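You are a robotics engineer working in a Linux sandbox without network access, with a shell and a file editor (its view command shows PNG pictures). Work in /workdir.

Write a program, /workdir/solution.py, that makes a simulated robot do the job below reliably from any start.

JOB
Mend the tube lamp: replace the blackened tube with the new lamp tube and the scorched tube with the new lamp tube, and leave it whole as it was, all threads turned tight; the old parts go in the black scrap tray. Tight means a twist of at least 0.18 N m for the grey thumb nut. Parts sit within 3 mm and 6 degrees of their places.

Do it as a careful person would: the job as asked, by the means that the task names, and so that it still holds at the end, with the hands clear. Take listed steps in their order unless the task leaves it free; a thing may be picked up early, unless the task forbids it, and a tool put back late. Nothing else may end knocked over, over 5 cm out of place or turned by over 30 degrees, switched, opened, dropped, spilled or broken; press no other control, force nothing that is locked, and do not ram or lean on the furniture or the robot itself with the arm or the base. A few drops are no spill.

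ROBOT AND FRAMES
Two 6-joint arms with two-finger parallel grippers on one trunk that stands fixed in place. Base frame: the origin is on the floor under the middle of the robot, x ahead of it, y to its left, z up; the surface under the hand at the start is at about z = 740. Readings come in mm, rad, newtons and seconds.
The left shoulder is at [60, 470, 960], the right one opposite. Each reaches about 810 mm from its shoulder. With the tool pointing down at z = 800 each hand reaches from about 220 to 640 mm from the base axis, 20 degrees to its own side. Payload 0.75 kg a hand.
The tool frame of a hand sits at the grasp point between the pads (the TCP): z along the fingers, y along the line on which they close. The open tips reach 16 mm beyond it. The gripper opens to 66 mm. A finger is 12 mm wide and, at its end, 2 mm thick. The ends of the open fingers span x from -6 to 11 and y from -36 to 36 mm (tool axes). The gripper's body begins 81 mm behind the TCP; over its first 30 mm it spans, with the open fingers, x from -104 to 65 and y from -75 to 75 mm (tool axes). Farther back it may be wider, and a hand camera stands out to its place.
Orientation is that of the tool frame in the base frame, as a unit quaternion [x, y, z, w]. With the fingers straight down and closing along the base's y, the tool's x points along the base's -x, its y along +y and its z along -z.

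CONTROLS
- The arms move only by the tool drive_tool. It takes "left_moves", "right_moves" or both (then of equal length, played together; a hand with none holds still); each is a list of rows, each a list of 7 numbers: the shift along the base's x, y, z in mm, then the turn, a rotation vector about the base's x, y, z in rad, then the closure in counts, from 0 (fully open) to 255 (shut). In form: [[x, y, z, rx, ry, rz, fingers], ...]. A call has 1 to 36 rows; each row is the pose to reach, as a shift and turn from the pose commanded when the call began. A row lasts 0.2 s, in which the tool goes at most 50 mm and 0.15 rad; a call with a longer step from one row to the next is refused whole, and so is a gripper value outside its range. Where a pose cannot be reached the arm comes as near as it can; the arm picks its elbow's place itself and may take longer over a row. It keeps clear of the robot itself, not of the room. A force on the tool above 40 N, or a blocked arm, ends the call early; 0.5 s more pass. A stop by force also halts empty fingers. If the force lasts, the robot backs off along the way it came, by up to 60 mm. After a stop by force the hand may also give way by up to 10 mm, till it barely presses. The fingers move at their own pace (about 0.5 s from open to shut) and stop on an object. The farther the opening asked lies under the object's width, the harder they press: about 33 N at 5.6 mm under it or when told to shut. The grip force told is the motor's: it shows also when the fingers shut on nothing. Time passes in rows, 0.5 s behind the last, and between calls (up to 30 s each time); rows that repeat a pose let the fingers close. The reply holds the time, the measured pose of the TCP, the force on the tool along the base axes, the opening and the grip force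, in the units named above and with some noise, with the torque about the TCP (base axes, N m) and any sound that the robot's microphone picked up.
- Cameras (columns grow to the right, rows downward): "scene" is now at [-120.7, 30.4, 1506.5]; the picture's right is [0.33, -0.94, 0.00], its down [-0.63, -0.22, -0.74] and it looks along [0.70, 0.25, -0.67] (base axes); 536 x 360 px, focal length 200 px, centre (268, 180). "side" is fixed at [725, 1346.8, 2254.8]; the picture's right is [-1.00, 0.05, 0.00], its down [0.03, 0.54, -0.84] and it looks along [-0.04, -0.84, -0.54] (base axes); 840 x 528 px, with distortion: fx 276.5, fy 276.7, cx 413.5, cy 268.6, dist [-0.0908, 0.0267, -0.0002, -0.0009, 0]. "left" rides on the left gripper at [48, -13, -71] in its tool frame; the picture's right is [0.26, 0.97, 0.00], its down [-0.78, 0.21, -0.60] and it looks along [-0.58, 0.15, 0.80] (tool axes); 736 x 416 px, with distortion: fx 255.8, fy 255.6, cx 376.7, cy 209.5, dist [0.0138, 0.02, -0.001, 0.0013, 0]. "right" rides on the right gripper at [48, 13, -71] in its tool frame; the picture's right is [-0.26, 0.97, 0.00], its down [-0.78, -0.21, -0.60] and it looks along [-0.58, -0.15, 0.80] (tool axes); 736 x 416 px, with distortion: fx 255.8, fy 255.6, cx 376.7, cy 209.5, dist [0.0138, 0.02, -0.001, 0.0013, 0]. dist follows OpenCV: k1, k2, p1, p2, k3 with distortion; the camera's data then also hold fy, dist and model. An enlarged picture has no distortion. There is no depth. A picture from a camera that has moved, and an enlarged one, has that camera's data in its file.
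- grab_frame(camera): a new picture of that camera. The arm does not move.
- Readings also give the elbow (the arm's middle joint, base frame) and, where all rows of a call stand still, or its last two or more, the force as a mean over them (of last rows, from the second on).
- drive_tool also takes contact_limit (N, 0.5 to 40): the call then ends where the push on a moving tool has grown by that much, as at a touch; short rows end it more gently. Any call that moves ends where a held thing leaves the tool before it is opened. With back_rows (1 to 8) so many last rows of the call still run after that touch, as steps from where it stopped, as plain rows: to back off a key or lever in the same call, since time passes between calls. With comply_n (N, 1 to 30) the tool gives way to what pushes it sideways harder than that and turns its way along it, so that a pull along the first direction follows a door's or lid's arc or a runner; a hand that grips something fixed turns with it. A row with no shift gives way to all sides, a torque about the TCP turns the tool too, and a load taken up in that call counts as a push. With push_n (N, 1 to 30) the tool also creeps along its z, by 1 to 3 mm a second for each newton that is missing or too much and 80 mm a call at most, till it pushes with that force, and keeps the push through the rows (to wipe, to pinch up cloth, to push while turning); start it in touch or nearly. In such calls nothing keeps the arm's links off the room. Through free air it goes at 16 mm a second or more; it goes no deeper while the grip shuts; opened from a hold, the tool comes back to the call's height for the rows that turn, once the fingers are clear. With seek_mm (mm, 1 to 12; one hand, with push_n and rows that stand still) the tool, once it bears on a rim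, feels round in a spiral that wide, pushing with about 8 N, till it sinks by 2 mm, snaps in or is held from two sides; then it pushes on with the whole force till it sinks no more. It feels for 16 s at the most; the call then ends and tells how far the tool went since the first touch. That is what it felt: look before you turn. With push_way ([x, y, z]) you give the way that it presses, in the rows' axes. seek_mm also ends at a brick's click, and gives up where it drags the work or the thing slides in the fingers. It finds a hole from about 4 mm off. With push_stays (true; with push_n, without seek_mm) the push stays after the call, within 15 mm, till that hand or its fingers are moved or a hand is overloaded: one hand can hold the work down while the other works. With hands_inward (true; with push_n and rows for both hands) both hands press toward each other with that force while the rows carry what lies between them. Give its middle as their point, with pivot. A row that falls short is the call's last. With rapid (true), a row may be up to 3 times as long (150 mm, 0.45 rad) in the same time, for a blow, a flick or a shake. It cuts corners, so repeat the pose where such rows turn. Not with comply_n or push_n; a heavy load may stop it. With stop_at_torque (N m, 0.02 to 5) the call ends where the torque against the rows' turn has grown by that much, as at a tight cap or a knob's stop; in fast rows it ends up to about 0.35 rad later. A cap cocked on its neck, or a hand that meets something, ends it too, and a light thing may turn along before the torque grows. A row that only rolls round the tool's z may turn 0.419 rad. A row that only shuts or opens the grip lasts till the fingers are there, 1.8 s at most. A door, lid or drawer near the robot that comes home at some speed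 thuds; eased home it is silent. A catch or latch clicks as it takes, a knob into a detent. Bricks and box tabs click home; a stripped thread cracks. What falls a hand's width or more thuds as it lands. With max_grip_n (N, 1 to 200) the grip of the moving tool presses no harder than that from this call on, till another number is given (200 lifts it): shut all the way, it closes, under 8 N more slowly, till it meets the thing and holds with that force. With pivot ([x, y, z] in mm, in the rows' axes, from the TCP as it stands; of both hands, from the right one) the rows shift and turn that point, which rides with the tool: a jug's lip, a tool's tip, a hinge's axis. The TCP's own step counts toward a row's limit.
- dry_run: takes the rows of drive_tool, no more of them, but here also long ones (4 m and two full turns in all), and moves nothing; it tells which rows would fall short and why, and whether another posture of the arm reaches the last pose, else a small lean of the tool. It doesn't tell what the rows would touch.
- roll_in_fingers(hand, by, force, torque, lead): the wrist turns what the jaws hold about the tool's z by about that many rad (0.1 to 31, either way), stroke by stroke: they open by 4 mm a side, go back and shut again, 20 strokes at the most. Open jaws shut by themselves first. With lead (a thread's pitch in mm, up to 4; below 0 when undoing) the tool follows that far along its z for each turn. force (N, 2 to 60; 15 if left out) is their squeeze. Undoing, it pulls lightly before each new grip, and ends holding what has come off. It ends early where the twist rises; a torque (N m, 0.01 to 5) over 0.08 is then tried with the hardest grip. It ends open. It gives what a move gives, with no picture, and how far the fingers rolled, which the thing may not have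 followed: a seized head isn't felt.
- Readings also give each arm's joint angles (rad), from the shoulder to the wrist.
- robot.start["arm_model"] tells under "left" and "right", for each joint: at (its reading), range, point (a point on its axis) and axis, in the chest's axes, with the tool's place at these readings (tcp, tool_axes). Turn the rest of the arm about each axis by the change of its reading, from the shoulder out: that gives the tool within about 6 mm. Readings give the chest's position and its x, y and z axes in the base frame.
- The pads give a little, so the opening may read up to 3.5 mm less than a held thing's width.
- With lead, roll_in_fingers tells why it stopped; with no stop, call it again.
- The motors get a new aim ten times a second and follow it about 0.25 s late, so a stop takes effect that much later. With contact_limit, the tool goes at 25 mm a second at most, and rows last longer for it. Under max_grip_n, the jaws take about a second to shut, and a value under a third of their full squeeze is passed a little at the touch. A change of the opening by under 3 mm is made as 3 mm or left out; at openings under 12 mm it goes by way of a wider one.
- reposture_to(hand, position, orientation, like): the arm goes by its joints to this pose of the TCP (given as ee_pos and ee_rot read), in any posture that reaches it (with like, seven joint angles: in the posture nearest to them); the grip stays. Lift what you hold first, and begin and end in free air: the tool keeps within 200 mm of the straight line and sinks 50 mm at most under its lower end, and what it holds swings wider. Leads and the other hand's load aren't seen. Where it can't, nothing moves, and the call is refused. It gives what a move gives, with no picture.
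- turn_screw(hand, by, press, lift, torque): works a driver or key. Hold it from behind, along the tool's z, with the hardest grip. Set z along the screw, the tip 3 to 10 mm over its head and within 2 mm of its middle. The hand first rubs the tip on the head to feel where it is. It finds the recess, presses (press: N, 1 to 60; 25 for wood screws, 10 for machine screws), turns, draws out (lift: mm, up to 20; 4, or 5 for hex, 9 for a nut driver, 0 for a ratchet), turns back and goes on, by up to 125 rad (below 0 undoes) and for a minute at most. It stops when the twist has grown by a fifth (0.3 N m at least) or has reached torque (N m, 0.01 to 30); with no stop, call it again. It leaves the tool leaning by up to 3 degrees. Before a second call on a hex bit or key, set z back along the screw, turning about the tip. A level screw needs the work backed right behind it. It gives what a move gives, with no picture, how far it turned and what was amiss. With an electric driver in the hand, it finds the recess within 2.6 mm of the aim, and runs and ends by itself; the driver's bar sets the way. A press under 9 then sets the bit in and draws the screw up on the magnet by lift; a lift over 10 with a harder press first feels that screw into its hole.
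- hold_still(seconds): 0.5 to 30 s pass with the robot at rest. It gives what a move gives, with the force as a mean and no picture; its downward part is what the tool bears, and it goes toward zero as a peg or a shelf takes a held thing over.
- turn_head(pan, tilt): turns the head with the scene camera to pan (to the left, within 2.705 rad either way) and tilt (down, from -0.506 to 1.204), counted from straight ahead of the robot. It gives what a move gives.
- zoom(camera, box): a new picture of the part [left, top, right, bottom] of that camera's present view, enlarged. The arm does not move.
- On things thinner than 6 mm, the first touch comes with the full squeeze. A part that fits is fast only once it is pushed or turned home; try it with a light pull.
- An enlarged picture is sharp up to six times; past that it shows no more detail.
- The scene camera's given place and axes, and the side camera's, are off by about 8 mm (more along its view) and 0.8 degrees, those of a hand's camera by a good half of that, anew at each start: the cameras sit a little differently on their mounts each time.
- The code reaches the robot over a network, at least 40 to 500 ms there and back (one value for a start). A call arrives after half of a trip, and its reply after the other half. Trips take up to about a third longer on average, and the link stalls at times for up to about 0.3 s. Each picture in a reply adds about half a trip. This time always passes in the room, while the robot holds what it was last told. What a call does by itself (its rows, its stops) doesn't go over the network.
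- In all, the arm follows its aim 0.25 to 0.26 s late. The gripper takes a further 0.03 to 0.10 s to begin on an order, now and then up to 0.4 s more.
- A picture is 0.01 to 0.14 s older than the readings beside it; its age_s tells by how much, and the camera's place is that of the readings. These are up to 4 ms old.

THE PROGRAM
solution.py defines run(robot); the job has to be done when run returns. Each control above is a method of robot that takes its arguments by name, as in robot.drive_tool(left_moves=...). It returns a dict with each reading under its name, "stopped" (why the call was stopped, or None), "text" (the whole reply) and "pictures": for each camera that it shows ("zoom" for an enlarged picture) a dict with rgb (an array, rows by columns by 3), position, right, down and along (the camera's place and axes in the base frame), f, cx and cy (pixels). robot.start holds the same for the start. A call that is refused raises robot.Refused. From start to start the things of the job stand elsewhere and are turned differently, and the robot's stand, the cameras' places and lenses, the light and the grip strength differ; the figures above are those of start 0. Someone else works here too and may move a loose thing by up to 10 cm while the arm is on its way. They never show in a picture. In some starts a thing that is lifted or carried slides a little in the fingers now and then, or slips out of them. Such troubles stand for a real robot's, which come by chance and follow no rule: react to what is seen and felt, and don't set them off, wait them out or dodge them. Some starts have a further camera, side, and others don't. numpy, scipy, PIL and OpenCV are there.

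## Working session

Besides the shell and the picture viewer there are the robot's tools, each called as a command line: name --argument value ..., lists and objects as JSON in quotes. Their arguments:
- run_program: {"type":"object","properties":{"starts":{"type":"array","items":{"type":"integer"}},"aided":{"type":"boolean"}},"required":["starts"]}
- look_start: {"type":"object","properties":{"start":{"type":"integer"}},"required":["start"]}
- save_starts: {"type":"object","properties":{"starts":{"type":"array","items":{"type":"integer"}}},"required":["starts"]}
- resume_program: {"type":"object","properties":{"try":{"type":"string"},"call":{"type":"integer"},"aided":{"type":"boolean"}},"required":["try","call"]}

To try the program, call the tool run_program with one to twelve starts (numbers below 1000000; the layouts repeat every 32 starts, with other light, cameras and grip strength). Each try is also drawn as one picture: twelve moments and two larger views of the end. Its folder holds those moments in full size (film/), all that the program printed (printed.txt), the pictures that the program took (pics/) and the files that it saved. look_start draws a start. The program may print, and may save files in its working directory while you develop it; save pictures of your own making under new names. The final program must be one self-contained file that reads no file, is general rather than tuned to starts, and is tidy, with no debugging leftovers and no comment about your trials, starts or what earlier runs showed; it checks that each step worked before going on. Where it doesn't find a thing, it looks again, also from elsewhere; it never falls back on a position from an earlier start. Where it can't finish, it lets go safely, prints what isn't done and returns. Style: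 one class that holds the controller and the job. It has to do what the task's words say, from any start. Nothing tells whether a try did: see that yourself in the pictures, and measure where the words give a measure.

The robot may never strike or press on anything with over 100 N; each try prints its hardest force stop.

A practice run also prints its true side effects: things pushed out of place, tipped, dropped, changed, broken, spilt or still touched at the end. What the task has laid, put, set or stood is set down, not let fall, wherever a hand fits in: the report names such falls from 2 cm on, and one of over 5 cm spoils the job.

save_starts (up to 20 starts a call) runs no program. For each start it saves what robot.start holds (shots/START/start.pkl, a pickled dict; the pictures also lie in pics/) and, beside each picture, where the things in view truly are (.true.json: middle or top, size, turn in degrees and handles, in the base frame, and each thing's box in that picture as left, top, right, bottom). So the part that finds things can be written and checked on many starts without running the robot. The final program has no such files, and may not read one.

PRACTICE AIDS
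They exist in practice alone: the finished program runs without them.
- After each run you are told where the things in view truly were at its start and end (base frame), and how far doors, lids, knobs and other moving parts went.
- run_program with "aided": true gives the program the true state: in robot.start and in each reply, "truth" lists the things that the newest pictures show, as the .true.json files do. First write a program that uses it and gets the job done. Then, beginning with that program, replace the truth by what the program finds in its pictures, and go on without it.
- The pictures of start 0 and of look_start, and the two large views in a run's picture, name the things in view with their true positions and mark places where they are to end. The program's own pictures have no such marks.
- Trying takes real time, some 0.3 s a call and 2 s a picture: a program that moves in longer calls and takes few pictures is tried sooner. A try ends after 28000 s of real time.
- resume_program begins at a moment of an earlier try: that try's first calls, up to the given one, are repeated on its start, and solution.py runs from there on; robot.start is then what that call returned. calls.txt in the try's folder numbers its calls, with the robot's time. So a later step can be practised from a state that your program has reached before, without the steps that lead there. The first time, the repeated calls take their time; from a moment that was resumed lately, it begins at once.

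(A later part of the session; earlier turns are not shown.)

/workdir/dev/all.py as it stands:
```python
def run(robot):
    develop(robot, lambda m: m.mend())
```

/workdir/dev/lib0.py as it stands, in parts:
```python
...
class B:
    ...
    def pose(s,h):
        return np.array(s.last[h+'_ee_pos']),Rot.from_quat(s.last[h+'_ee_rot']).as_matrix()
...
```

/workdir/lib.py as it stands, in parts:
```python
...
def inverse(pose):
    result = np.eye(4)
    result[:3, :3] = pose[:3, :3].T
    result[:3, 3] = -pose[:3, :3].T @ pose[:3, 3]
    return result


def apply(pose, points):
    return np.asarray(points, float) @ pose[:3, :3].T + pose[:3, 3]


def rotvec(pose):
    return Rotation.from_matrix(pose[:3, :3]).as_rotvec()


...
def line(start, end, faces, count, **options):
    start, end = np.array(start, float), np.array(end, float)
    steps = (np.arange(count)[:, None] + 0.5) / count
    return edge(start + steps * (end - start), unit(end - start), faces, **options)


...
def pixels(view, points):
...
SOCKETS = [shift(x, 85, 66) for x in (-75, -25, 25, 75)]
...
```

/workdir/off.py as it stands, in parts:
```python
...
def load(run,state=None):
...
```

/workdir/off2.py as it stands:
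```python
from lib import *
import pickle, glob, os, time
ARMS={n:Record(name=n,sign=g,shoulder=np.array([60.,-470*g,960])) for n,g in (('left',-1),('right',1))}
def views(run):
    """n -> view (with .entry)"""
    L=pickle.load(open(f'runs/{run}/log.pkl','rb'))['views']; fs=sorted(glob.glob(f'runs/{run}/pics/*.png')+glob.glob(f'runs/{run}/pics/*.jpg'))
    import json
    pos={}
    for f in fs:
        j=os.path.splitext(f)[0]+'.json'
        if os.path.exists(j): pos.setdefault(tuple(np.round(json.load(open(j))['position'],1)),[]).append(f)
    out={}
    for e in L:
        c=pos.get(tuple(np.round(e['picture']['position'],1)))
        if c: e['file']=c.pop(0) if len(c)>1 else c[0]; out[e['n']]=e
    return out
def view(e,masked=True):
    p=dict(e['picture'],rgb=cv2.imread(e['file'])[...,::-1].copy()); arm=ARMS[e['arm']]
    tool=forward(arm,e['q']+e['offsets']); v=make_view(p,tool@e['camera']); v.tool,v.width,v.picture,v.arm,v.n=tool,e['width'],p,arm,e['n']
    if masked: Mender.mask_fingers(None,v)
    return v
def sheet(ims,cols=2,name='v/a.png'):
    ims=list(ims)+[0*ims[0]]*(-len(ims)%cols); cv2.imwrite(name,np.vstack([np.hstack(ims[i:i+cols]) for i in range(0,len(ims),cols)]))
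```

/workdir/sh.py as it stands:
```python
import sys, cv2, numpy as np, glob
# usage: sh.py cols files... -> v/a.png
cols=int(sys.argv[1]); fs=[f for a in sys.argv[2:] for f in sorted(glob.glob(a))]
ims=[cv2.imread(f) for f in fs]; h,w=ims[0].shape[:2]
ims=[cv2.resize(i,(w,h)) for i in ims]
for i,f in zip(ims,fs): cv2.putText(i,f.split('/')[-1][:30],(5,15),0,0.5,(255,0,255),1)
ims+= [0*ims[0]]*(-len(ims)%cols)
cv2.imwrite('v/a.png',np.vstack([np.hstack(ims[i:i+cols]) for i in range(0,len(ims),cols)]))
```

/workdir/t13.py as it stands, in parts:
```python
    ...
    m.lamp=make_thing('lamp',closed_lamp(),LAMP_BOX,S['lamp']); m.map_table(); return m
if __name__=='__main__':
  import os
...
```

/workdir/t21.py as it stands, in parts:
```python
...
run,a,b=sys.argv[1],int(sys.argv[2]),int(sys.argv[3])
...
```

View /workdir/v/a.png

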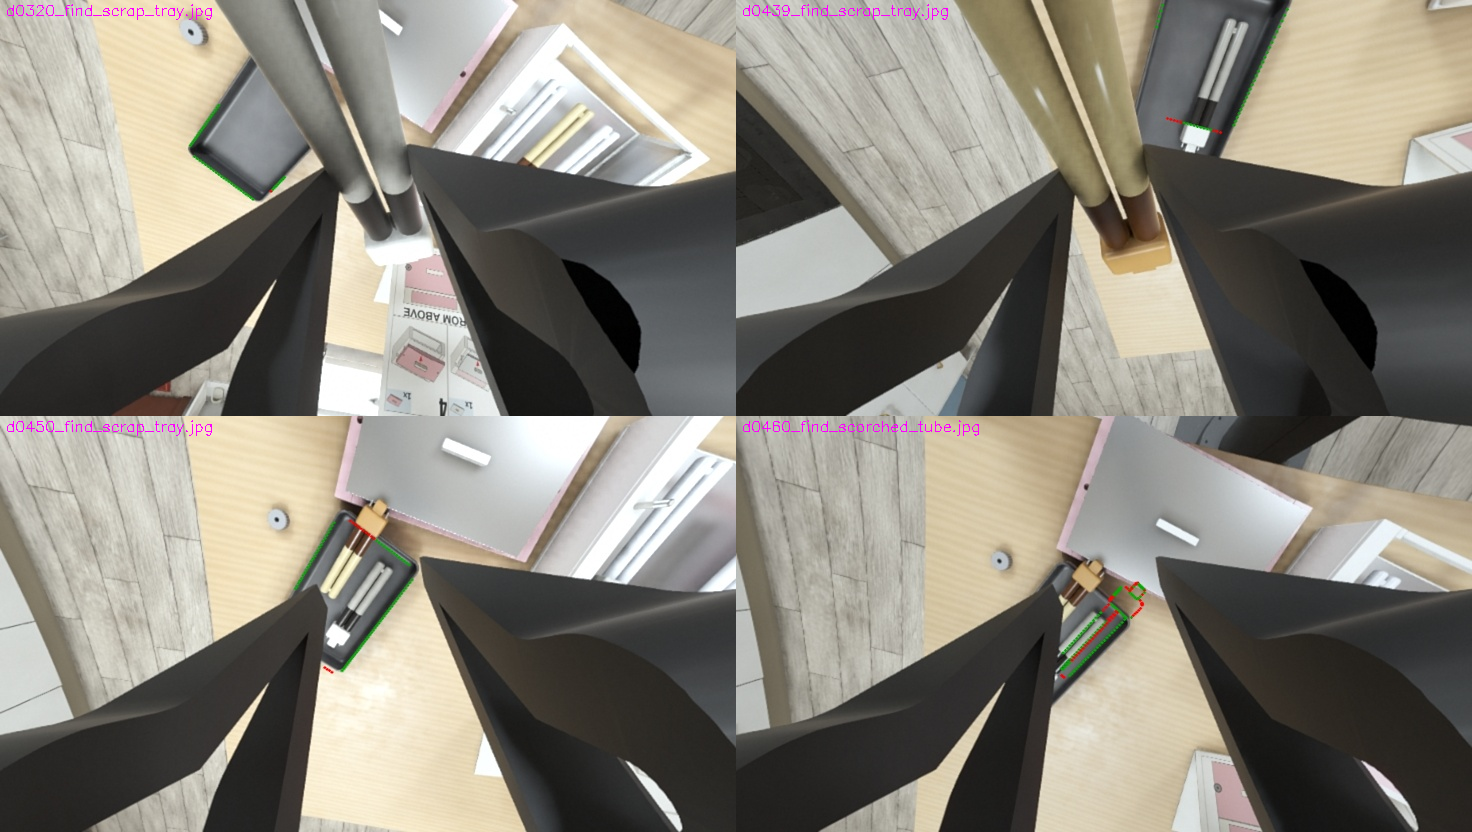

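```bash
cd /workdir && r=runs/037_start66; awk '/<256>/,0' $r/out.txt | grep -v -E " gap|loose" | sed -n '18,62p' | cut -c1-150
```

```text
  [313] l fix new tube share 0.93 sup 79 sc 55 cov 0.57 sp 0.9 moved [ 0.7 -1.3 -1.3] [-0.3 -0.1 -0.6]
  [315] l fix new tube share 0.93 sup 67 sc 40 cov 0.46 sp 0.6 moved [-0.  -1.2  0.8] [-0.2 -0.   0.3]
  [317] l fix new tube share 0.87 sup 62 sc 38 cov 0.46 sp 0.7 moved [ 0.5 -0.7  0.1] [ 0. -0.  0.]
[319] l closed in t=715 p=[-1.6 -0.5 -0.6] F=[ 4.2  0.1 -3. ] Tz=-0.04 w=43.8 f=0.0
[320] l grasped new tube t=716 p=[  0.5 -11.9  12.8] F=[ 3.8  0.8 -0.2] Tz=0.0 w=30.8 f=33.2
  [322] l held new tube share 0.87 sup 52 sc 33 cov 0.37 sp 0.7 moved [ 0.5  0.8 -0.2] [-0.5 -0.1 -0.5]
  [326] r fix lamp share 0.90 sup 388 sc 262 cov 0.69 sp 0.2 moved [0.6 3.2 0.7] [0.2 0.3 0.1]
holder 0 [ 35. 118.] (20, 40, 0) 38.0 0.09
  [328] r fix lamp share 0.97 sup 164 sc 118 cov 0.28 sp 0.3 moved [0.5 0.3 0.1] [ 0.1 -0.2 -0.3]
[333] r holding t=741 p=[-1.5  0.1 -1.1] F=[ 4.9 -3.3 28.2] Tz=0.03 w=0.0 f=22.9
  [335] l fix lamp share 0.92 sup 77 sc 51 cov 0.11 sp 0.2 moved [-1.7 -3.7 -0.3] [-0.2 -0.1  0.3]
  [337] l held new tube share 0.85 sup 44 sc 27 cov 0.33 sp 0.6 moved [0.1 0.5 0.1] [-0.1 -0.1 -0.1]
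  [338] l fix lamp share 0.87 sup 147 sc 98 cov 0.21 sp 0.1 moved [ 0.5  0.6 -0.2] [-0.3 -0.   0.1]
  [341] l held new tube share 0.90 sup 47 sc 32 cov 0.35 sp 0.7 moved [ 0.1  0.  -0.1] [ 0.1 -0.2 -0.2]
  [342] l fix lamp share 0.92 sup 102 sc 64 cov 0.15 sp 0.2 moved [ 0.2 -0.4 -0.4] [ 0.3  0.1 -0. ]
  [348] l held new tube share 0.94 sup 49 sc 34 cov 0.36 sp 0.6 moved [ 0.   0.4 -0. ] [ 0.  -0.1 -0. ]
  [349] l fix lamp share 0.90 sup 93 sc 60 cov 0.14 sp 0.3 moved [0.1 0.1 0.2] [-0. -0.  0.]
[349] l entered [  0.  -10.7  -0.9] t=762 p=[-75.   60.8  78.3] F=[-13.9   7.3   7.8] Tz=-0.11 w=30.8 f=32.6
  [351] l held new tube share 0.96 sup 50 sc 34 cov 0.37 sp 0.7 moved [-0.  -0.5  0.3] [ 2.6 -0.3  0.2]
  [352] l fix lamp share 0.88 sup 88 sc 54 cov 0.13 sp 0.3 moved [ 0.   0.4 -0. ] [-0.  -0.1 -0. ]
  [354] l held new tube share 0.96 sup 50 sc 34 cov 0.37 sp 0.6 moved [-0.  -0.5  0. ] [-0.1 -0.1  0. ]
  [355] l fix lamp share 0.87 sup 94 sc 59 cov 0.14 sp 0.2 moved [-0.8  0.3  0.2] [ 0.1 -0.1 -0.2]
  [358] l held new tube share 0.92 sup 48 sc 33 cov 0.35 sp 0.7 moved [0.  0.  0.1] [ 0. -0. -0.]
  [359] l fix lamp share 0.79 sup 83 sc 47 cov 0.12 sp 0.3 moved [ 0.5  0.  -0.3] [-0.   0.2  0.1]
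[359] l entered [  1.  -11.4  -0.3] t=773 p=[-73.9  61.6  78.4] F=[-14.5   7.4   8. ] Tz=-0.12 w=30.8 f=33.5
  [361] l held new tube share 0.92 sup 48 sc 33 cov 0.35 sp 0.7 moved [-0.   0.1 -0.1] [-0.1 -0.   0. ]
  [362] l fix lamp share 0.80 sup 87 sc 50 cov 0.12 sp 0.2 moved [-0.1  0.1  0.3] [ 0.1 -0.   0.1]
  [368] l held new tube share 0.90 sup 47 sc 32 cov 0.35 sp 0.7 moved [0.  0.1 0. ] [ 0.  -0.1 -0. ]
  [369] l fix lamp share 0.82 sup 84 sc 49 cov 0.12 sp 0.3 moved [-0.3 -0.5 -0. ] [-0.2 -0.1 -0.1]
[369] l entered [  1.4 -10.7  -0.2] t=785 p=[-73.3  62.1  78.6] F=[-13.3   7.9   8.6] Tz=-0.1 w=30.8 f=32.9
  [371] l held new tube share 0.90 sup 47 sc 32 cov 0.35 sp 0.9 moved [-0.  -0.2  0.2] [ 3.4 -0.2  0.1]
  [372] l fix lamp share 0.82 sup 83 sc 50 cov 0.12 sp 0.3 moved [-0.   0.2  0. ] [-0.   0.  -0.2]
  [374] l held new tube share 0.98 sup 48 sc 34 cov 0.35 sp 0.6 moved [ 0.   0.  -0.2] [-0.1 -0.   0. ]
  [375] l fix lamp share 0.83 sup 89 sc 54 cov 0.13 sp 0.2 moved [-0.5 -0.   0. ] [ 0.1  0.  -0.1]
  [381] l held new tube share 0.90 sup 46 sc 31 cov 0.34 sp 0.6 moved [0.  0.3 0.1] [ 0.  -0.1 -0. ]
  [382] l fix lamp share 0.84 sup 83 sc 47 cov 0.12 sp 0.3 moved [0.3 0.2 0.1] [ 0.  -0.   0.1]
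[382] l entered [ -1.9 -10.9  -1.1] t=800 p=[-76.7  62.5  77.6] F=[-12.    7.2   6.3] Tz=-0.04 w=30.8 f=33.0
  [384] l held new tube share 0.86 sup 44 sc 29 cov 0.32 sp 0.5 moved [-0.1  0.4 -0.9] [ 0.4 -0.4  0.3]
  [385] l fix lamp share 0.82 sup 80 sc 45 cov 0.12 sp 0.3 moved [-0.1  0.1 -0.2] [-0.1  0.1 -0.1]
  [387] l held new tube share 0.94 sup 47 sc 32 cov 0.35 sp 0.6 moved [-0.1  0.4  0. ] [ 0.4 -0.1  0.1]
  [388] l fix lamp share 0.80 sup 89 sc 46 cov 0.13 sp 0.2 moved [-0.2 -0.  -0.2] [ 0.1 -0.   0.3]
  [390] l held new tube share 0.80 sup 41 sc 27 cov 0.30 sp 0.6 moved [ 0.  -0.4  0.2] [ 0.3 -0.2 -0. ]
  [391] l fix lamp share 0.76 sup 75 sc 39 cov 0.11 sp 0.3 moved [ 0.1 -0.2  0.2] [0.1 0.  0.1]
[391] l entered [ 0.4 -9.4 -1. ] t=810 p=[-74.1  63.8  78.3] F=[-6.6  4.3  0.1] Tz=-0.07 w=30.8 f=33.3
  [393] l held new tube share 0.90 sup 45 sc 29 cov 0.33 sp 0.6 moved [-0.  -0.2 -0.1] [ 0.2 -0.2 -0. ]
```

```bash
cd /workdir && r=runs/037_start66; grep -E "entered|Trying" $r/out.txt | head -24| cut -c1-110; grep -h "entered" runs/037_start{70,84,87,92,97,99,120}/out.txt | cut -c1-110; ./py sh.py 2 $r/d0342* $r/d0349* $r/d0351* runs/037_start120/d0442*; cat t21.py | head -30
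```

```text
Trying again: the scrap tray is not to be seen
[349] l entered [  0.  -10.7  -0.9] t=762 p=[-75.   60.8  78.3] F=[-13.9   7.3   7.8] Tz=-0.11 w=30.8 f=32.6
[359] l entered [  1.  -11.4  -0.3] t=773 p=[-73.9  61.6  78.4] F=[-14.5   7.4   8. ] Tz=-0.12 w=30.8 f=33.5
[369] l entered [  1.4 -10.7  -0.2] t=785 p=[-73.3  62.1  78.6] F=[-13.3   7.9   8.6] Tz=-0.1 w=30.8 f=32.9
[382] l entered [ -1.9 -10.9  -1.1] t=800 p=[-76.7  62.5  77.6] F=[-12.    7.2   6.3] Tz=-0.04 w=30.8 f=33.0
[391] l entered [ 0.4 -9.4 -1. ] t=810 p=[-74.1  63.8  78.3] F=[-6.6  4.3  0.1] Tz=-0.07 w=30.8 f=33.3
[404] l entered [ -0.  -10.2  -1.7] t=825 p=[-74.4  64.   77.3] F=[-8.4  5.6  3.7] Tz=-0.06 w=30.8 f=32.3
[416] l entered [ 3.2 -9.4 -1.3] t=839 p=[-71.   65.1  77.7] F=[-8.1  5.8  1.7] Tz=-0.08 w=30.8 f=33.3
[428] l entered [-3.6 -9.3 -1.3] t=853 p=[-77.8  65.2  77.7] F=[-7.4  4.4  1.8] Tz=-0.06 w=30.8 f=33.1
Trying again: the new tube doesn't enter its socket
[468] l entered [-0.2 -9.4 -0.2] t=931 p=[-74.4  66.3  78. ] F=[-10.2   5.    5.4] Tz=-0.02 w=30.8 f=32.4
[481] l entered [-0.2 -9.  -1.1] t=946 p=[-74.5  66.6  77.2] F=[-8.7  5.1  2.3] Tz=-0.08 w=30.8 f=33.0
[494] l entered [ 1.3 -8.5 -1.5] t=961 p=[-72.9  66.9  77.1] F=[-5.5  3.2  0.4] Tz=-0.04 w=30.8 f=32.9
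[507] l entered [-2.2 -8.5 -1.2] t=976 p=[-76.6  67.2  77.1] F=[-8.   4.2  0.3] Tz=-0.11 w=30.9 f=32.7
[520] l entered [ 0.3 -9.9 -0.3] t=991 p=[-74.1  66.3  77.7] F=[-6.4  3.5 -0.5] Tz=-0.05 w=30.9 f=33.0
[531] l entered [ -0.8 -10.   -1.2] t=1004 p=[-75.3  66.3  76.8] F=[-10.3   6.6   5.4] Tz=-0.07 w=30.9 f=32.9
[542] l entered [ 2.8 -9.2 -0.7] t=1016 p=[-71.5  66.9  77.4] F=[-7.   4.3 -0.6] Tz=-0.02 w=30.9 f=33.7
[555] l entered [-3.  -8.2 -0.7] t=1032 p=[-77.3  68.1  77.4] F=[-5.7  4.8  0.6] Tz=-0.04 w=30.9 f=32.9
Trying again: the new tube doesn't enter its socket
[593] l entered [ 0.2 -9.4 -0.5] t=1106 p=[-74.3  68.3  76.6] F=[-7.2  4.  -0.9] Tz=0.0 w=30.8 f=32.7
[604] l entered [  0.1 -11.4   0.3] t=1118 p=[-74.4  67.1  78. ] F=[-15.4   9.3   7.3] Tz=-0.19 w=30.8 f=33.3
[612] l entered [  0.6 -12.1  -0. ] t=1127 p=[-73.9  66.7  77.5] F=[-16.2   9.    6.8] Tz=-0.14 w=30.8 f=32.9
[622] l entered [ -0.7 -11.9  -0.8] t=1139 p=[-75.2  66.7  76.6] F=[-14.4   7.7   5.5] Tz=-0.17 w=30.8 f=33.1
[631] l entered [  0.5 -11.    1. ] t=1149 p=[-73.9  67.4  78.7] F=[-14.1   8.6   4.4] Tz=-0.2 w=30.8 f=32.8
[338] l entered [ -1.  -11.2  -0.6] t=786 p=[-75.9  59.8  77.8] F=[-14.3  11.2   6.8] Tz=-0.03 w=30.7 f=32.8
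[348] l entered [-1.6 -6.7  0.1] t=800 p=[-76.6  64.2  78.5] F=[-5.2  5.2  1. ] Tz=-0.08 w=30.7 f=32.5
[465] l entered [ 0.6 -7.1  0.6] t=1060 p=[25.5 62.8 78.1] F=[-5.   8.   0.4] Tz=-0.1 w=30.7 f=33.3
[329] l entered [ 0.9 -7.5  0.6] t=698 p=[-74.2  63.7  78.1] F=[-4.2  3.   1.7] Tz=0.02 w=30.8 f=33.0
[433] l entered [ 1.  -7.5  0.2] t=902 p=[26.  63.9 77.9] F=[-4.8  5.3  0.7] Tz=-0.05 w=30.8 f=32.8
[334] l entered [ 0.1 -6.1  0.2] t=708 p=[-74.9  65.6  77.6] F=[-8.   6.2  1.7] Tz=0.0 w=30.9 f=33.1
[451] l entered [ 0.4 -6.4  0.3] t=922 p=[25.4 65.5 78.3] F=[-7.3  7.4  2.2] Tz=-0.06 w=30.9 f=32.6
[346] l entered [ 1.  -7.2  0.1] t=730 p=[-74.   63.6  77.5] F=[-3.9  4.5  1.2] Tz=0.07 w=30.7 f=32.8
[465] l entered [  2.2 -10.4  -0.4] t=946 p=[27.3 61.9 76.3] F=[-8.6  8.8  3.9] Tz=0.04 w=30.7 f=33.2
[478] l entered [-0.1 -7.4  0.3] t=960 p=[25.1 65.  76.8] F=[-4.3  5.4  1.1] Tz=-0.1 w=30.7 f=32.5
[325] l entered [  0.4 -11.4  -0.7] t=666 p=[-74.5  61.8  77.2] F=[-13.5   8.5   5.9] Tz=-0.06 w=30.8 f=33.6
[333] l entered [ -0.4 -10.3  -0.1] t=673 p=[-75.2  62.9  77.8] F=[-14.6   9.7   7.5] Tz=-0.06 w=30.8 f=33.1
[456] l entered [-0.3 -7.7  0.4] t=898 p=[24.7 69.6 78.7] F=[-5.2  6.1  0.4] Tz=-0.06 w=30.8 f=33.0
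[330] l entered [  0.8 -10.9  -0.2] t=678 p=[-74.4  63.6  77.5] F=[-13.1  13.7   6.7] Tz=-0.09 w=30.7 f=33.4
[440] l entered [ 0.5 -8.4 -0.2] t=886 p=[25.5 61.9 78.3] F=[-6.1  9.2  1.2] Tz=-0.06 w=30.7 f=33.4
[372] l entered [-0.9 -8.6 -0.8] t=745 p=[-75.7  63.6  79.6] F=[-6.4  5.9  0.1] Tz=-0.1 w=30.8 f=31.4
from off2 import *
import sys
run,a,b=sys.argv[1],int(sys.argv[2]),int(sys.argv[3])
L=pickle.load(open(f'runs/{run}/log.pkl','rb'))
V=[e for e in L['views'] if e['n']<=b and e['lamp'] is not None]
for m in L['moves']:
    if a<=m['n']<=b:
        arm=ARMS[m['arm']]; e=[v for v in V if v['arm']==m['arm']][-1]; lamp=[v for v in V if v['n']<=m['n']][-1]['lamp']
        T=inverse(lamp)@forward(arm,m['q']+e['offsets'])
        print(m['n'],m['arm'][0],apply(T,[5,0,16]),'F',np.array(m['F'])@lamp[:3,:3],'cmd-q',1000*(m['cmd']-m['q']),'way',m['way'].astype(int))
```

View /workdir/v/a.png

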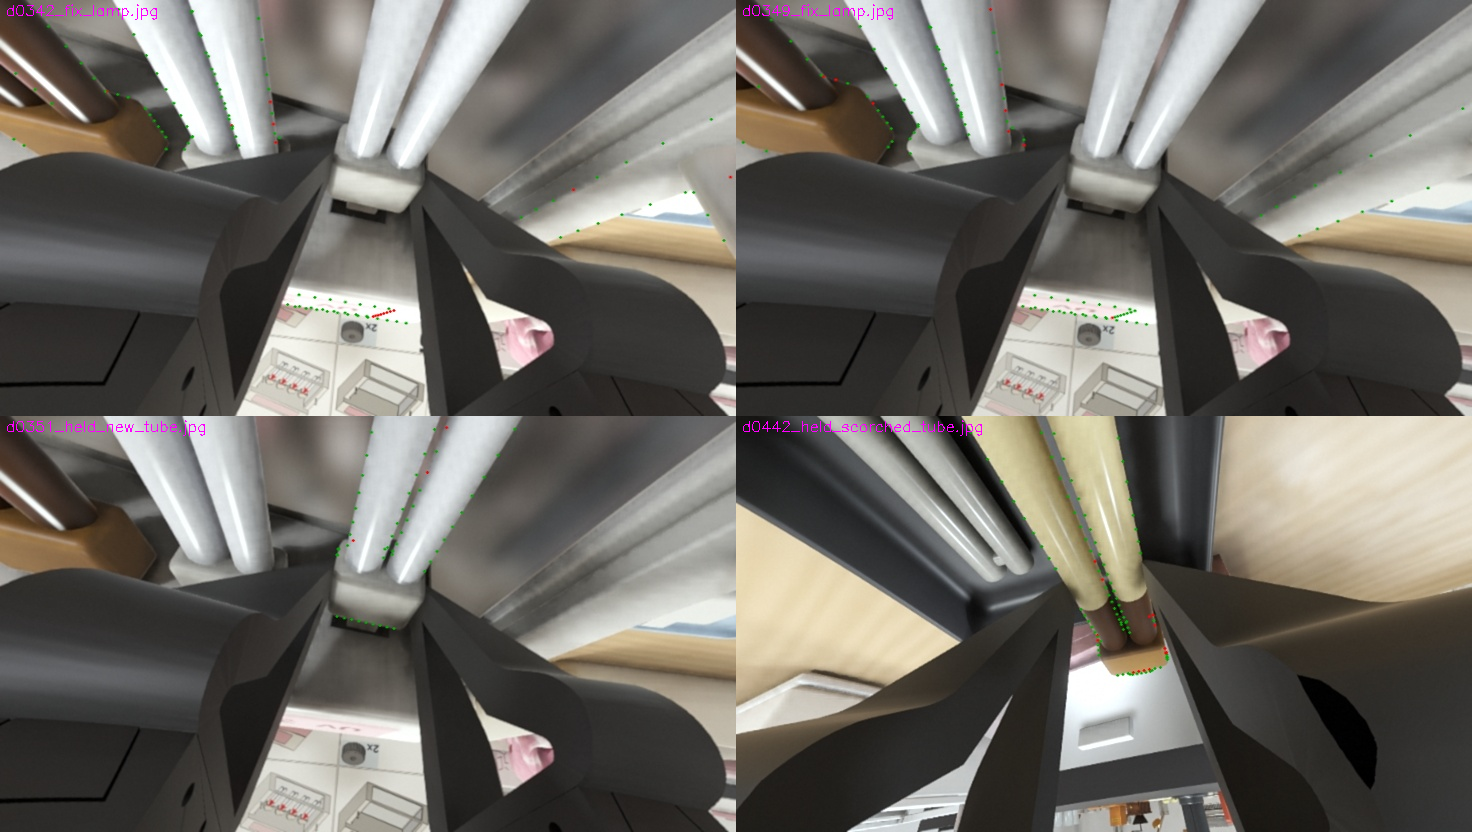

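```bash
cd /workdir && r=runs/037_start66; cat off2.py; cat > t26.py <<'E'
from off2 import *
import sys
# crops: run n1 n2 ... -> enlarged crop round the fingertips
def crop(run,n,box=(280,90,480,250),sc=3):
    import glob
    f=glob.glob(f'runs/{run}/pics/{n:03d}_*.png')[0]; im=cv2.imread(f)[box[1]:box[3],box[0]:box[2]]
    im=cv2.resize(im,None,fx=sc,fy=sc,interpolation=cv2.INTER_CUBIC); im=(255*(im/255.)**0.75).astype(np.uint8); cv2.putText(im,f'{run} {n}',(5,15),0,.5,(255,0,255),1); return im
if __name__=='__main__':
    ims=[crop(*(lambda a:(a[0],int(a[1])))(x.split(':'))) for x in sys.argv[1:]]
    ims+=[0*ims[0]]*(-len(ims)%3); cv2.imwrite('v/a.png',np.vstack([np.hstack(ims[i:i+3]) for i in range(0,len(ims),3)]))
E
./py t26.py 037_start66:338 037_start66:342 037_start66:393 037_start84:329 037_start84:322 037_start84:331; ./py t21.py 037_start66 384 405 | cut -c1-150
```

```text
from lib import *
import pickle, glob, os, time
ARMS={n:Record(name=n,sign=g,shoulder=np.array([60.,-470*g,960])) for n,g in (('left',-1),('right',1))}
def views(run):
    """n -> view (with .entry)"""
    L=pickle.load(open(f'runs/{run}/log.pkl','rb'))['views']; fs=sorted(glob.glob(f'runs/{run}/pics/*.png')+glob.glob(f'runs/{run}/pics/*.jpg'))
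    import json
    pos={}
    for f in fs:
        j=os.path.splitext(f)[0]+'.json'
        if os.path.exists(j): pos.setdefault(tuple(np.round(json.load(open(j))['position'],1)),[]).append(f)
    out={}
    for e in L:
        c=pos.get(tuple(np.round(e['picture']['position'],1)))
        if c: e['file']=c.pop(0) if len(c)>1 else c[0]; out[e['n']]=e
    return out
def view(e,masked=True):
    p=dict(e['picture'],rgb=cv2.imread(e['file'])[...,::-1].copy()); arm=ARMS[e['arm']]
    tool=forward(arm,e['q']+e['offsets']); v=make_view(p,tool@e['camera']); v.tool,v.width,v.picture,v.arm,v.n=tool,e['width'],p,arm,e['n']
    if masked: Mender.mask_fingers(None,v)
    return v
def sheet(ims,cols=2,name='v/a.png'):
    ims=list(ims)+[0*ims[0]]*(-len(ims)%cols); cv2.imwrite(name,np.vstack([np.hstack(ims[i:i+cols]) for i in range(0,len(ims),cols)]))
386 l [-75.6  57.1  63.9] F [ 2.7  6.  -3.1] cmd-q [  3.7 -34.    6.7  -3.9  -7.    1.2] way [ 1 -1  1 -1 -1  1]
389 l [-75.1  63.5  61.6] F [-2.9 -7.3  0.1] cmd-q [ -7.3  -8.4 -16.5   7.4   0.6 -11.4] way [-1  1 -1  1  1 -1]
392 l [-75.6  65.4  61.1] F [ -7.  -25.2  10.9] cmd-q [-19.8  -2.8 -28.6 -14.8 -17.8  -6. ] way [-1  1 -1  1  1 -1]
395 l [-75.5  56.5  60.5] F [ 2.4  7.4 -3.2] cmd-q [  6.  -31.9   1.4 -10.   -0.    6.4] way [ 1 -1  1 -1 -1  1]
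398 l [-75.8  58.3  59.5] F [-2.7 -6.5  0.2] cmd-q [ -0.6  -7.9 -15.2   1.5   9.7  -1.9] way [-1  1 -1  1  1 -1]
399 l [-74.4  59.1  62.4] F [-0.2  2.  -4.9] cmd-q [  4.9 -31.7  -6.9 -12.   -1.3  14.2] way [ 1 -1 -1  1  1 -1]
400 l [-75.2  58.5  62.1] F [ 4.   7.  -3.4] cmd-q [  3.4 -30.2   3.6  -9.4  -4.7   9.9] way [ 1 -1  1 -1 -1  1]
401 l [-75.4  57.1  61. ] F [-0.2  1.   1.2] cmd-q [-0.2 -3.2 -0.9  2.2 -2.7 -3.8] way [ 1  1  1 -1 -1  1]
402 l [-75.1  64.4  60.5] F [-3.9 -9.3  3.7] cmd-q [ -4.2  -3.1 -16.6  -6.7  -0.7   1.4] way [-1  1 -1  1  1 -1]
405 l [-74.9  64.2  60.9] F [ -7.1 -28.8  14.4] cmd-q [-23.9   0.5 -32.2 -17.7 -20.5   9.9] way [-1  1 -1  1  1 -1]Traceback (most recent call last):
  File "/workdir/t26.py", line 9, in <module>
    ims=[crop(*(lambda a:(a[0],int(a[1])))(x.split(':'))) for x in sys.argv[1:]]
         ~~~~^^^^^^^^^^^^^^^^^^^^^^^^^^^^^^^^^^^^^^^^^^^^
  File "/workdir/t26.py", line 6, in crop
    f=glob.glob(f'runs/{run}/pics/{n:03d}_*.png')[0]; im=cv2.imread(f)[box[1]:box[3],box[0]:box[2]]
      ~~~~~~~~~~~~~~~~~~~~~~~~~~~~~~~~~~~~~~~~~~~^^^
IndexError: list index out of range
```

View /workdir/v/a.png

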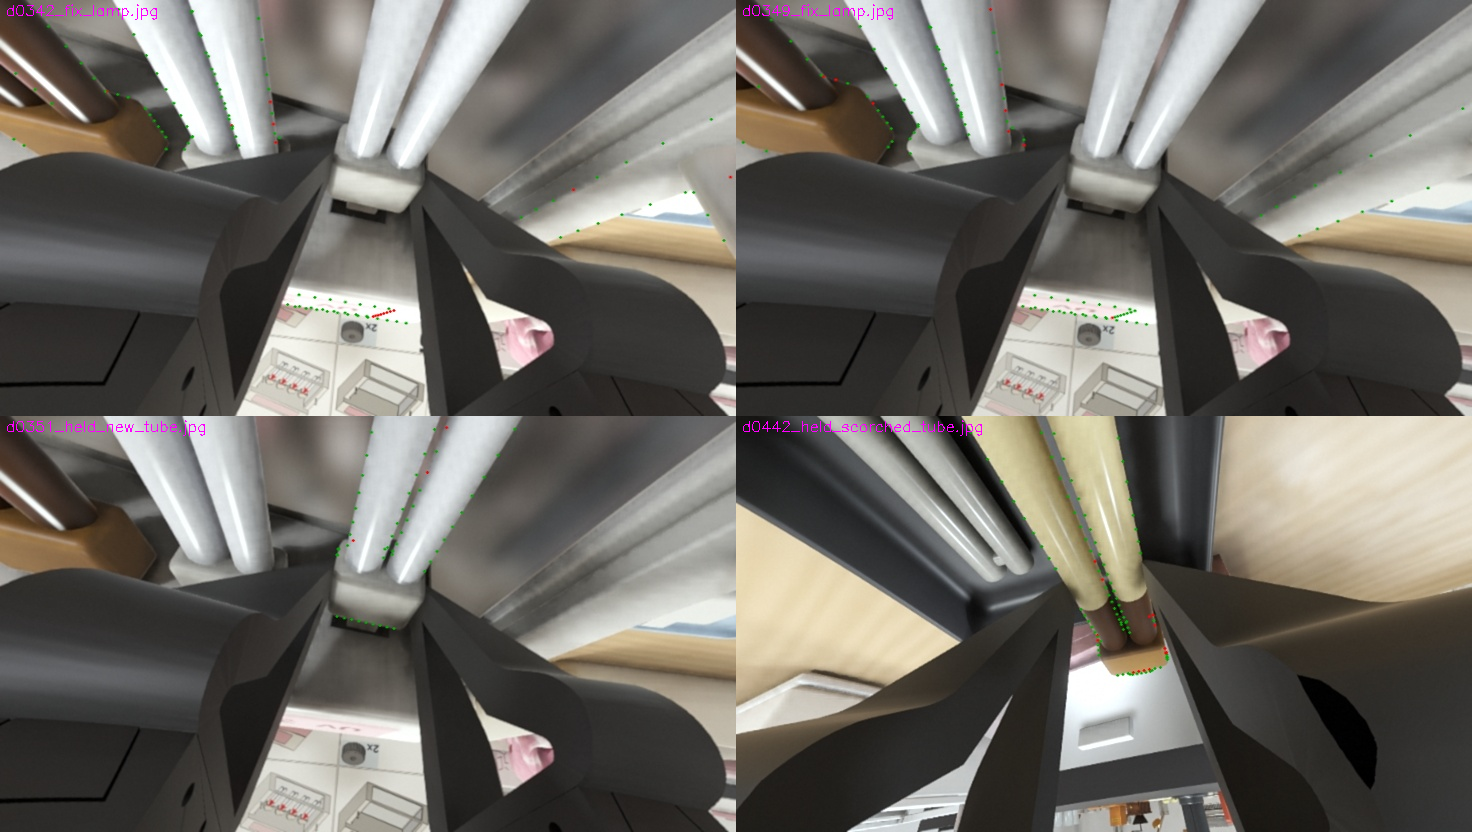

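```bash
cd /workdir && cat > t26.py <<'E'
from off2 import *
import sys, functools
V=functools.cache(views)
def crop(run,n,box=(290,100,450,240),sc=3):
    n=min((k for k in V(run) if k>=n),default=0); im=cv2.imread(V(run)[n]['file'])[box[1]:box[3],box[0]:box[2]]
    im=cv2.resize(im,None,fx=sc,fy=sc,interpolation=cv2.INTER_CUBIC); im=(255*(im/255.)**0.7).astype(np.uint8); cv2.putText(im,f'{run} {n}',(5,15),0,.5,(255,0,255),1); return im
if __name__=='__main__':
    sheet([crop(*(lambda a:(a[0],int(a[1])))(x.split(':'))) for x in sys.argv[1:]],3)
E
./py t26.py 037_start66:338 037_start66:342 037_start66:393 037_start84:316 037_start84:322 037_start84:329 && echo ok
```

```text
ok
```

View /workdir/v/a.png

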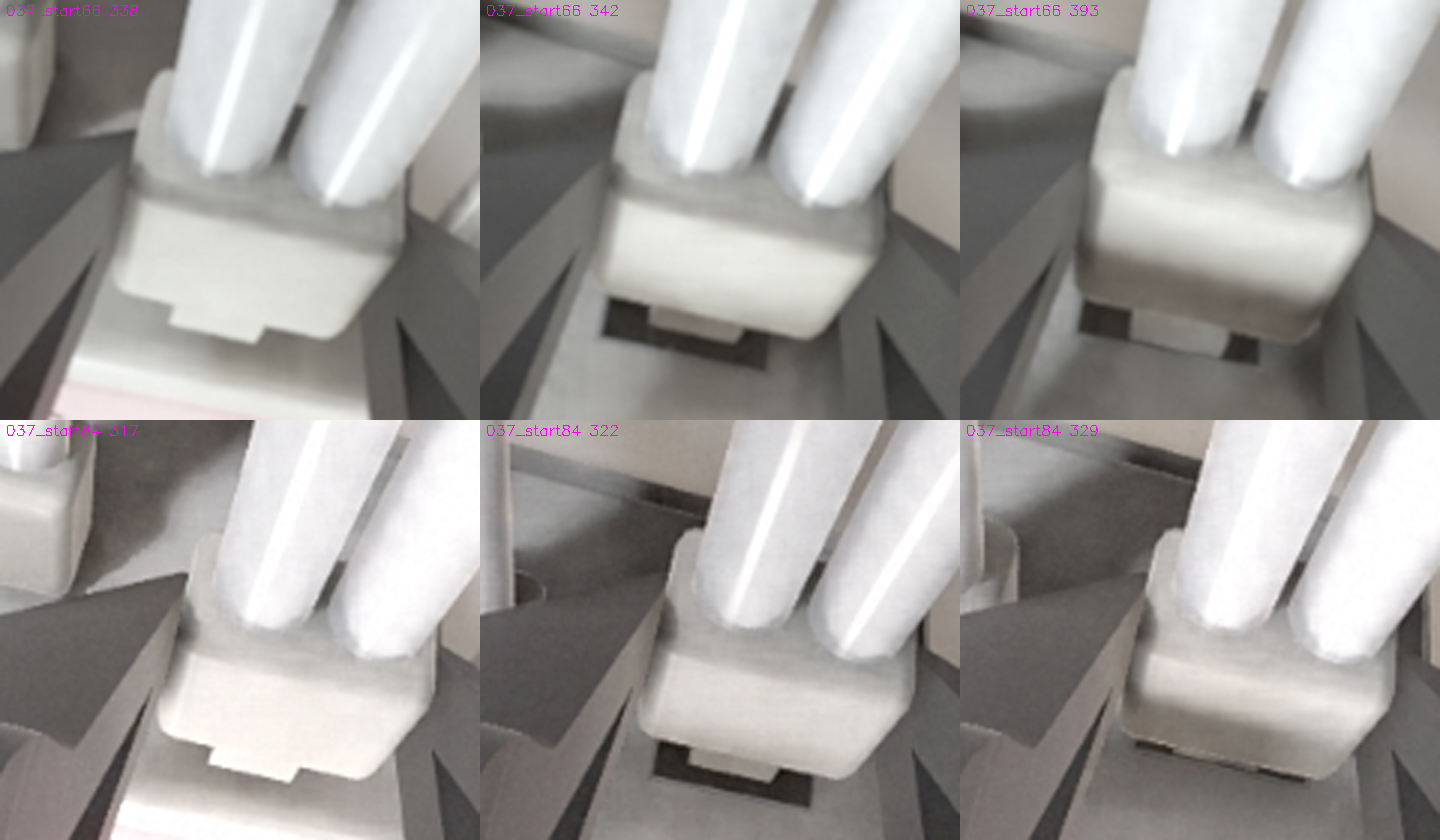

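```bash
cd /workdir && cat > t27.py <<'E'
from off2 import *
import sys
# rectified rear wall round a socket
def wall(run,n,k,y=85,sc=7):
    V=views(run); e=V[n]; v=view(e); lamp=[V[m] for m in V if m>n][0]['lamp']
    xs,zs=np.meshgrid(np.arange(-24,24,1/sc),np.arange(24,-24,-1/sc)); P=apply(lamp@SOCKETS[k],np.dstack([xs,0*xs+y-85,zs]))
    im=cv2.remap(cv2.imread(e['file']),pixels(v,P).astype(np.float32),None,cv2.INTER_CUBIC); im=(255*(im/255.)**0.7).astype(np.uint8)
    for t in range(-20,21,5):
        cv2.line(im,(0,(24-t)*sc),(8 if t else 20,(24-t)*sc),(0,0,255)); cv2.line(im,((24+t)*sc,0),((24+t)*sc,8 if t else 20),(0,0,255))
    eye=apply(inverse(lamp@SOCKETS[k]),v.pose[:3,3]); cv2.putText(im,f'{run[9:]} {n} {eye.round()}',(22,35),0,.45,(255,0,255),1); return im
ims=[]
for a in sys.argv[1:]:
    r,n,k=a.split(':'); ims.append(wall('037_start'+r,int(n),int(k)))
sheet(ims,4)
E
for s in 66 84 70 97; do awk '/heard: pop/{c++} c==1' runs/037_start$s/out.txt | grep -E "fix lamp" | head -6 | cut -c1-22 | tr '\n' ' '; echo; done
```

```text
  [258] l fix lamp sha   [326] r fix lamp sha   [328] r fix lamp sha   [335] l fix lamp sha   [338] l fix lamp sha   [342] l fix lamp sha 
  [257] l fix lamp sha   [304] r fix lamp sha   [306] r fix lamp sha   [315] l fix lamp sha   [318] l fix lamp sha   [322] l fix lamp sha 
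  [262] l fix lamp sha   [313] r fix lamp sha   [315] r fix lamp sha   [324] l fix lamp sha   [327] l fix lamp sha   [331] l fix lamp sha 
  [251] l fix lamp sha   [303] r fix lamp sha   [305] r fix lamp sha   [313] l fix lamp sha   [316] l fix lamp sha   [321] l fix lamp sha 
```

```bash
cd /workdir && ./py t27.py 66:326:0 66:335:0 66:338:0 66:342:0 84:304:0 84:315:0 84:318:0 84:322:0 70:313:0 70:324:0 70:327:0 70:331:0 && echo ok
```

```text
ok
```

View /workdir/v/a.png

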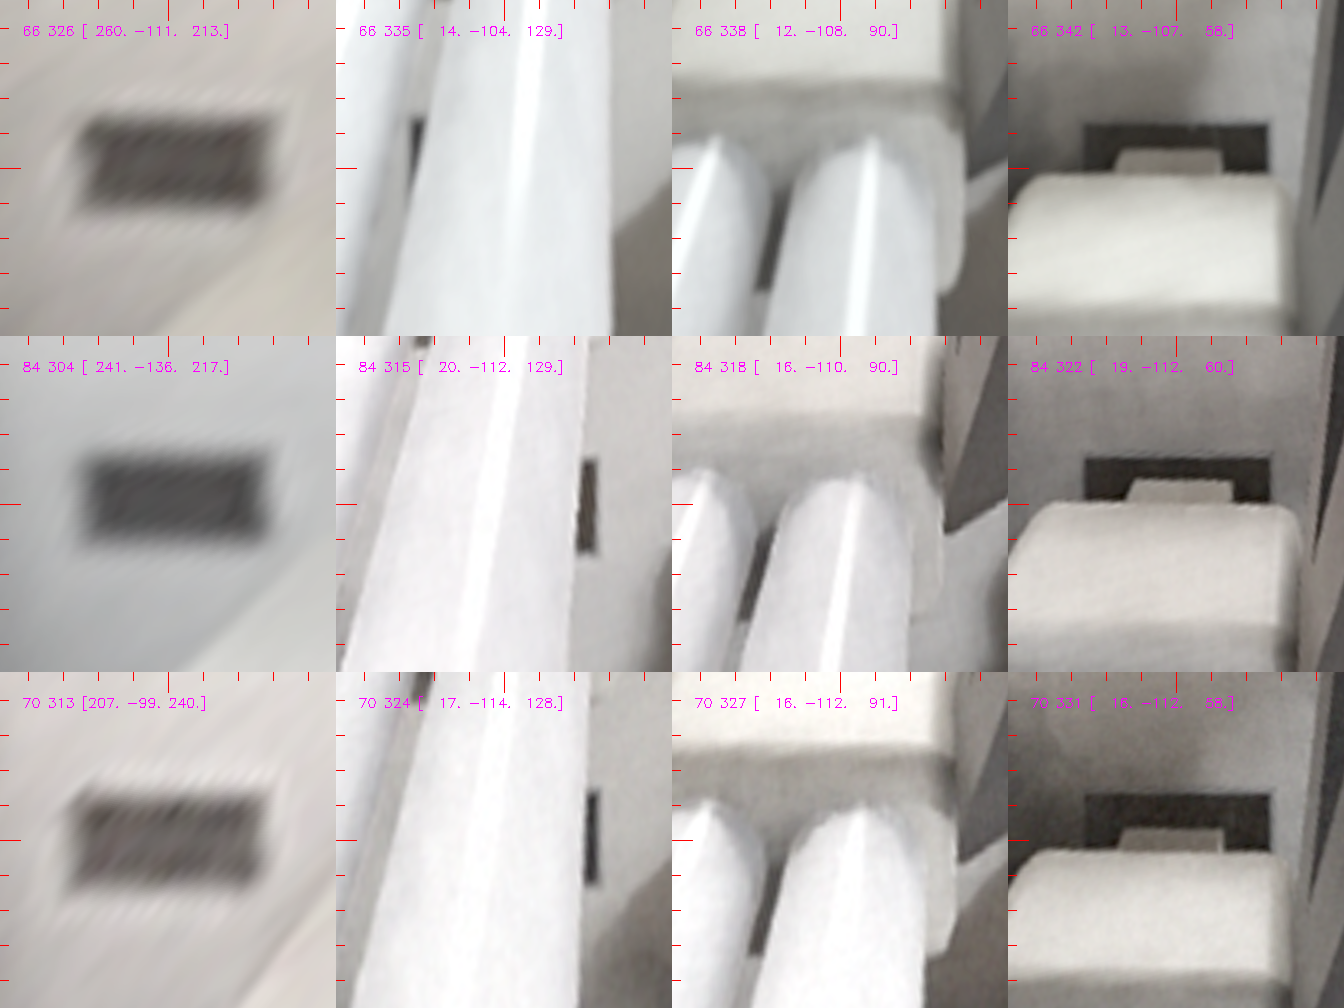

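```bash
cd /workdir && cat > t28.py <<'E'
from off2 import *
import sys
def table(run,lo=0,hi=1e9):
    L=pickle.load(open(f'runs/{run}/log.pkl','rb')); V=L['views']; M={m['n']:m for m in L['moves']}
    for a,b in zip(V,V[1:]):
        if lo<=a['n']<=hi and a['items'] and a['items'][0][0]=='held new tube' and b['n']==a['n']+1 and b['items'] and b['items'][0][0]=='fix lamp':
            T=inverse(b['items'][0][1])@a['items'][0][1]; k=int(np.argmin([abs(S[0,3]-T[0,3]) for S in SOCKETS])); T=inverse(SOCKETS[k])@T
            if T[2,3]>10 or T[1,3]<-14: continue
            m=M.get(a['n']-1); F=np.array(m['F'])@a['lamp'][:3,:3] if m else ''
            print(run[9:],a['n'],k,'tip',apply(T,[0,13,0]),'rot',np.degrees(rotvec(T)),F)
for a in sys.argv[1:]:
    r,*x=a.split(':'); table(r if '_' in r else '037_start'+r,*map(int,x))
E
./py t28.py 66:0:432 70:0:350 82:0:520 92:440:486 97:0:336 99:0:336
```

```text
66 348 0 tip [ 0.   2.3 -1. ] rot [-0.5 -0.  -0. ] [ -4.6 -15.    7.8]
66 351 0 tip [ 0.   1.6 -0.8] rot [1.5 0.2 0.3] [ -7.  -28.2  12.8]
66 358 0 tip [ 1.   1.6 -0.5] rot [-0.7  0.1 -0.1] [ -4.5 -15.7   8. ]
66 368 0 tip [ 1.3  2.3 -0.3] rot [-0.5  0.5  0.3] [ -5.3 -14.5   8.6]
66 371 0 tip [ 1.2  2.3 -0.6] rot [ 2.3  0.5 -0.3] [ -6.5 -28.3  15.3]
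66 381 0 tip [-1.9  2.1 -1.1] rot [-0.4  0.1 -0. ] [ -4.8 -13.2   6.3]
66 384 0 tip [-2.2  2.7 -3.4] rot [-1.1  0.1  0.6] [ -8.  -29.2  12.3]
66 390 0 tip [ 0.4  3.6 -1. ] rot [-0.1  0.1 -0.1] [-3.  -7.3  0.1]
66 393 0 tip [-1.2  4.7 -2.1] rot [-0.8  0.   0.7] [ -7.  -25.2  10.9]
66 403 0 tip [-0.2  2.8 -1.8] rot [-0.2 -0.5  0.5] [-3.9 -9.3  3.7]
66 406 0 tip [-0.   3.  -1.5] rot [-1.   0.6 -0.7] [ -7.  -28.8  14.4]
66 415 0 tip [ 3.2  3.6 -1.4] rot [-0.2  0.2 -0.1] [-4.1 -9.1  1.7]
66 418 0 tip [ 3.2  4.1 -1.4] rot [-0.9 -0.2  0.4] [ -4.  -25.6  10.6]
66 421 0 tip [-8.3 -0.9  1.1] rot [ 0.5 -0.1  0.7] [ 3.9  6.4 -1.9]
66 427 0 tip [-3.6  3.7 -1.4] rot [-0.4  0.   0.1] [-2.9 -8.1  1.8]
66 430 0 tip [-3.7  4.4 -2.1] rot [-1.   0.3  0.9] [ -6.9 -25.7  11.7]
70 337 0 tip [-1.1  1.8 -0.7] rot [-0.5 -0.1  0.6] [ -7.  -16.8   6.8]
70 347 0 tip [-1.7  6.3  0.1] rot [-0.2 -0.3  0.3] [-3.6 -6.4  1. ]
70 350 0 tip [-0.1 11.9  0.2] rot [-0.1  0.1 -0.2] [ -4.  -15.    3.2]
82 346 0 tip [ 0.1  2.8 -0.9] rot [-0.8  0.3 -0.3] [ -6.9 -16.4   7.7]
82 349 0 tip [ 0.1 11.9  0.2] rot [ 0.1 -0.2  0. ] [ -2.2 -10.5   2.9]
82 352 0 tip [ 0.3 12.2  0.2] rot [-0.   0.  -0.3] 
82 356 0 tip [ 0.4 12.9  0.6] rot [-0.3 -0.  -0.3] 
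82 459 2 tip [-1.   5.8 -1.1] rot [-0.4 -0.1  0.5] [-5.4 -7.3  1.6]
82 462 2 tip [-3.  13.2 -3.5] rot [-0.6  0.3  0.3] [-3.3 -9.3 -2.1]
82 465 2 tip [-3.1 15.4 -3.4] rot [-0.  -0.1  0.4] 
82 469 2 tip [ 2.4  5.4 -3.7] rot [-1.2  0.2  2.2] 
82 473 2 tip [ -6.3  14.8 -10.6] rot [2.5 0.9 1.9] 
82 477 2 tip [ 2.8 14.  -0.9] rot [-1.7  0.2  2.7] 
82 481 2 tip [-9.5 18.3 -5.8] rot [ 0.3 -0.1  3.1] 
82 485 2 tip [-11.1  20.4  -6.8] rot [0.6 0.3 3.9] 
82 489 2 tip [-14.2  24.6  -6.8] rot [0.3 0.1 3.7] 
82 493 2 tip [-13.5  23.3  -5.1] rot [ 0.7 -0.2  1.4] 
82 497 2 tip [-14.2  23.7   0.6] rot [7.3 0.5 1.7] 
92 464 2 tip [ 2.2  2.6 -0.4] rot [-0.1 -0.4  0. ] [-8.8 -8.6  3.9]
92 467 2 tip [ 1.2  6.5 -0.1] rot [-0.3  0.  -0.5] [-10.8 -16.4   6.6]
92 477 2 tip [-0.   5.6  0.3] rot [ 0.3  0.  -0.3] [-5.4 -4.3  1.1]
92 480 2 tip [-0.  11.3  0.2] rot [-0.4 -0.2  0. ] [ -7.4 -11.7   1.6]
92 483 2 tip [-0.1 11.5  0.2] rot [-0.4 -0.2  0.4] 
97 324 0 tip [ 0.3  1.6 -0.8] rot [-0.2  0.3  0.1] [ -5.4 -15.    5.9]
97 332 0 tip [-0.5  2.7 -0.2] rot [-0.5  0.3  0.2] [ -6.4 -16.4   7.4]
97 335 0 tip [-0.3 11.3  0.4] rot [ 0.3 -0.1  0. ] [ -4.8 -15.    2.6]
99 329 0 tip [ 0.9  2.1 -0.4] rot [-0.5 -0.  -0.4] [ -5.7 -18.1   6.6]
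99 332 0 tip [-0.1 11.7  0.5] rot [-0.3 -0.1 -0.1] [ -1.9 -11.3   3.2]
99 335 0 tip [-0.2 12.   0.4] rot [-0.3 -0.2  0.1] 
```

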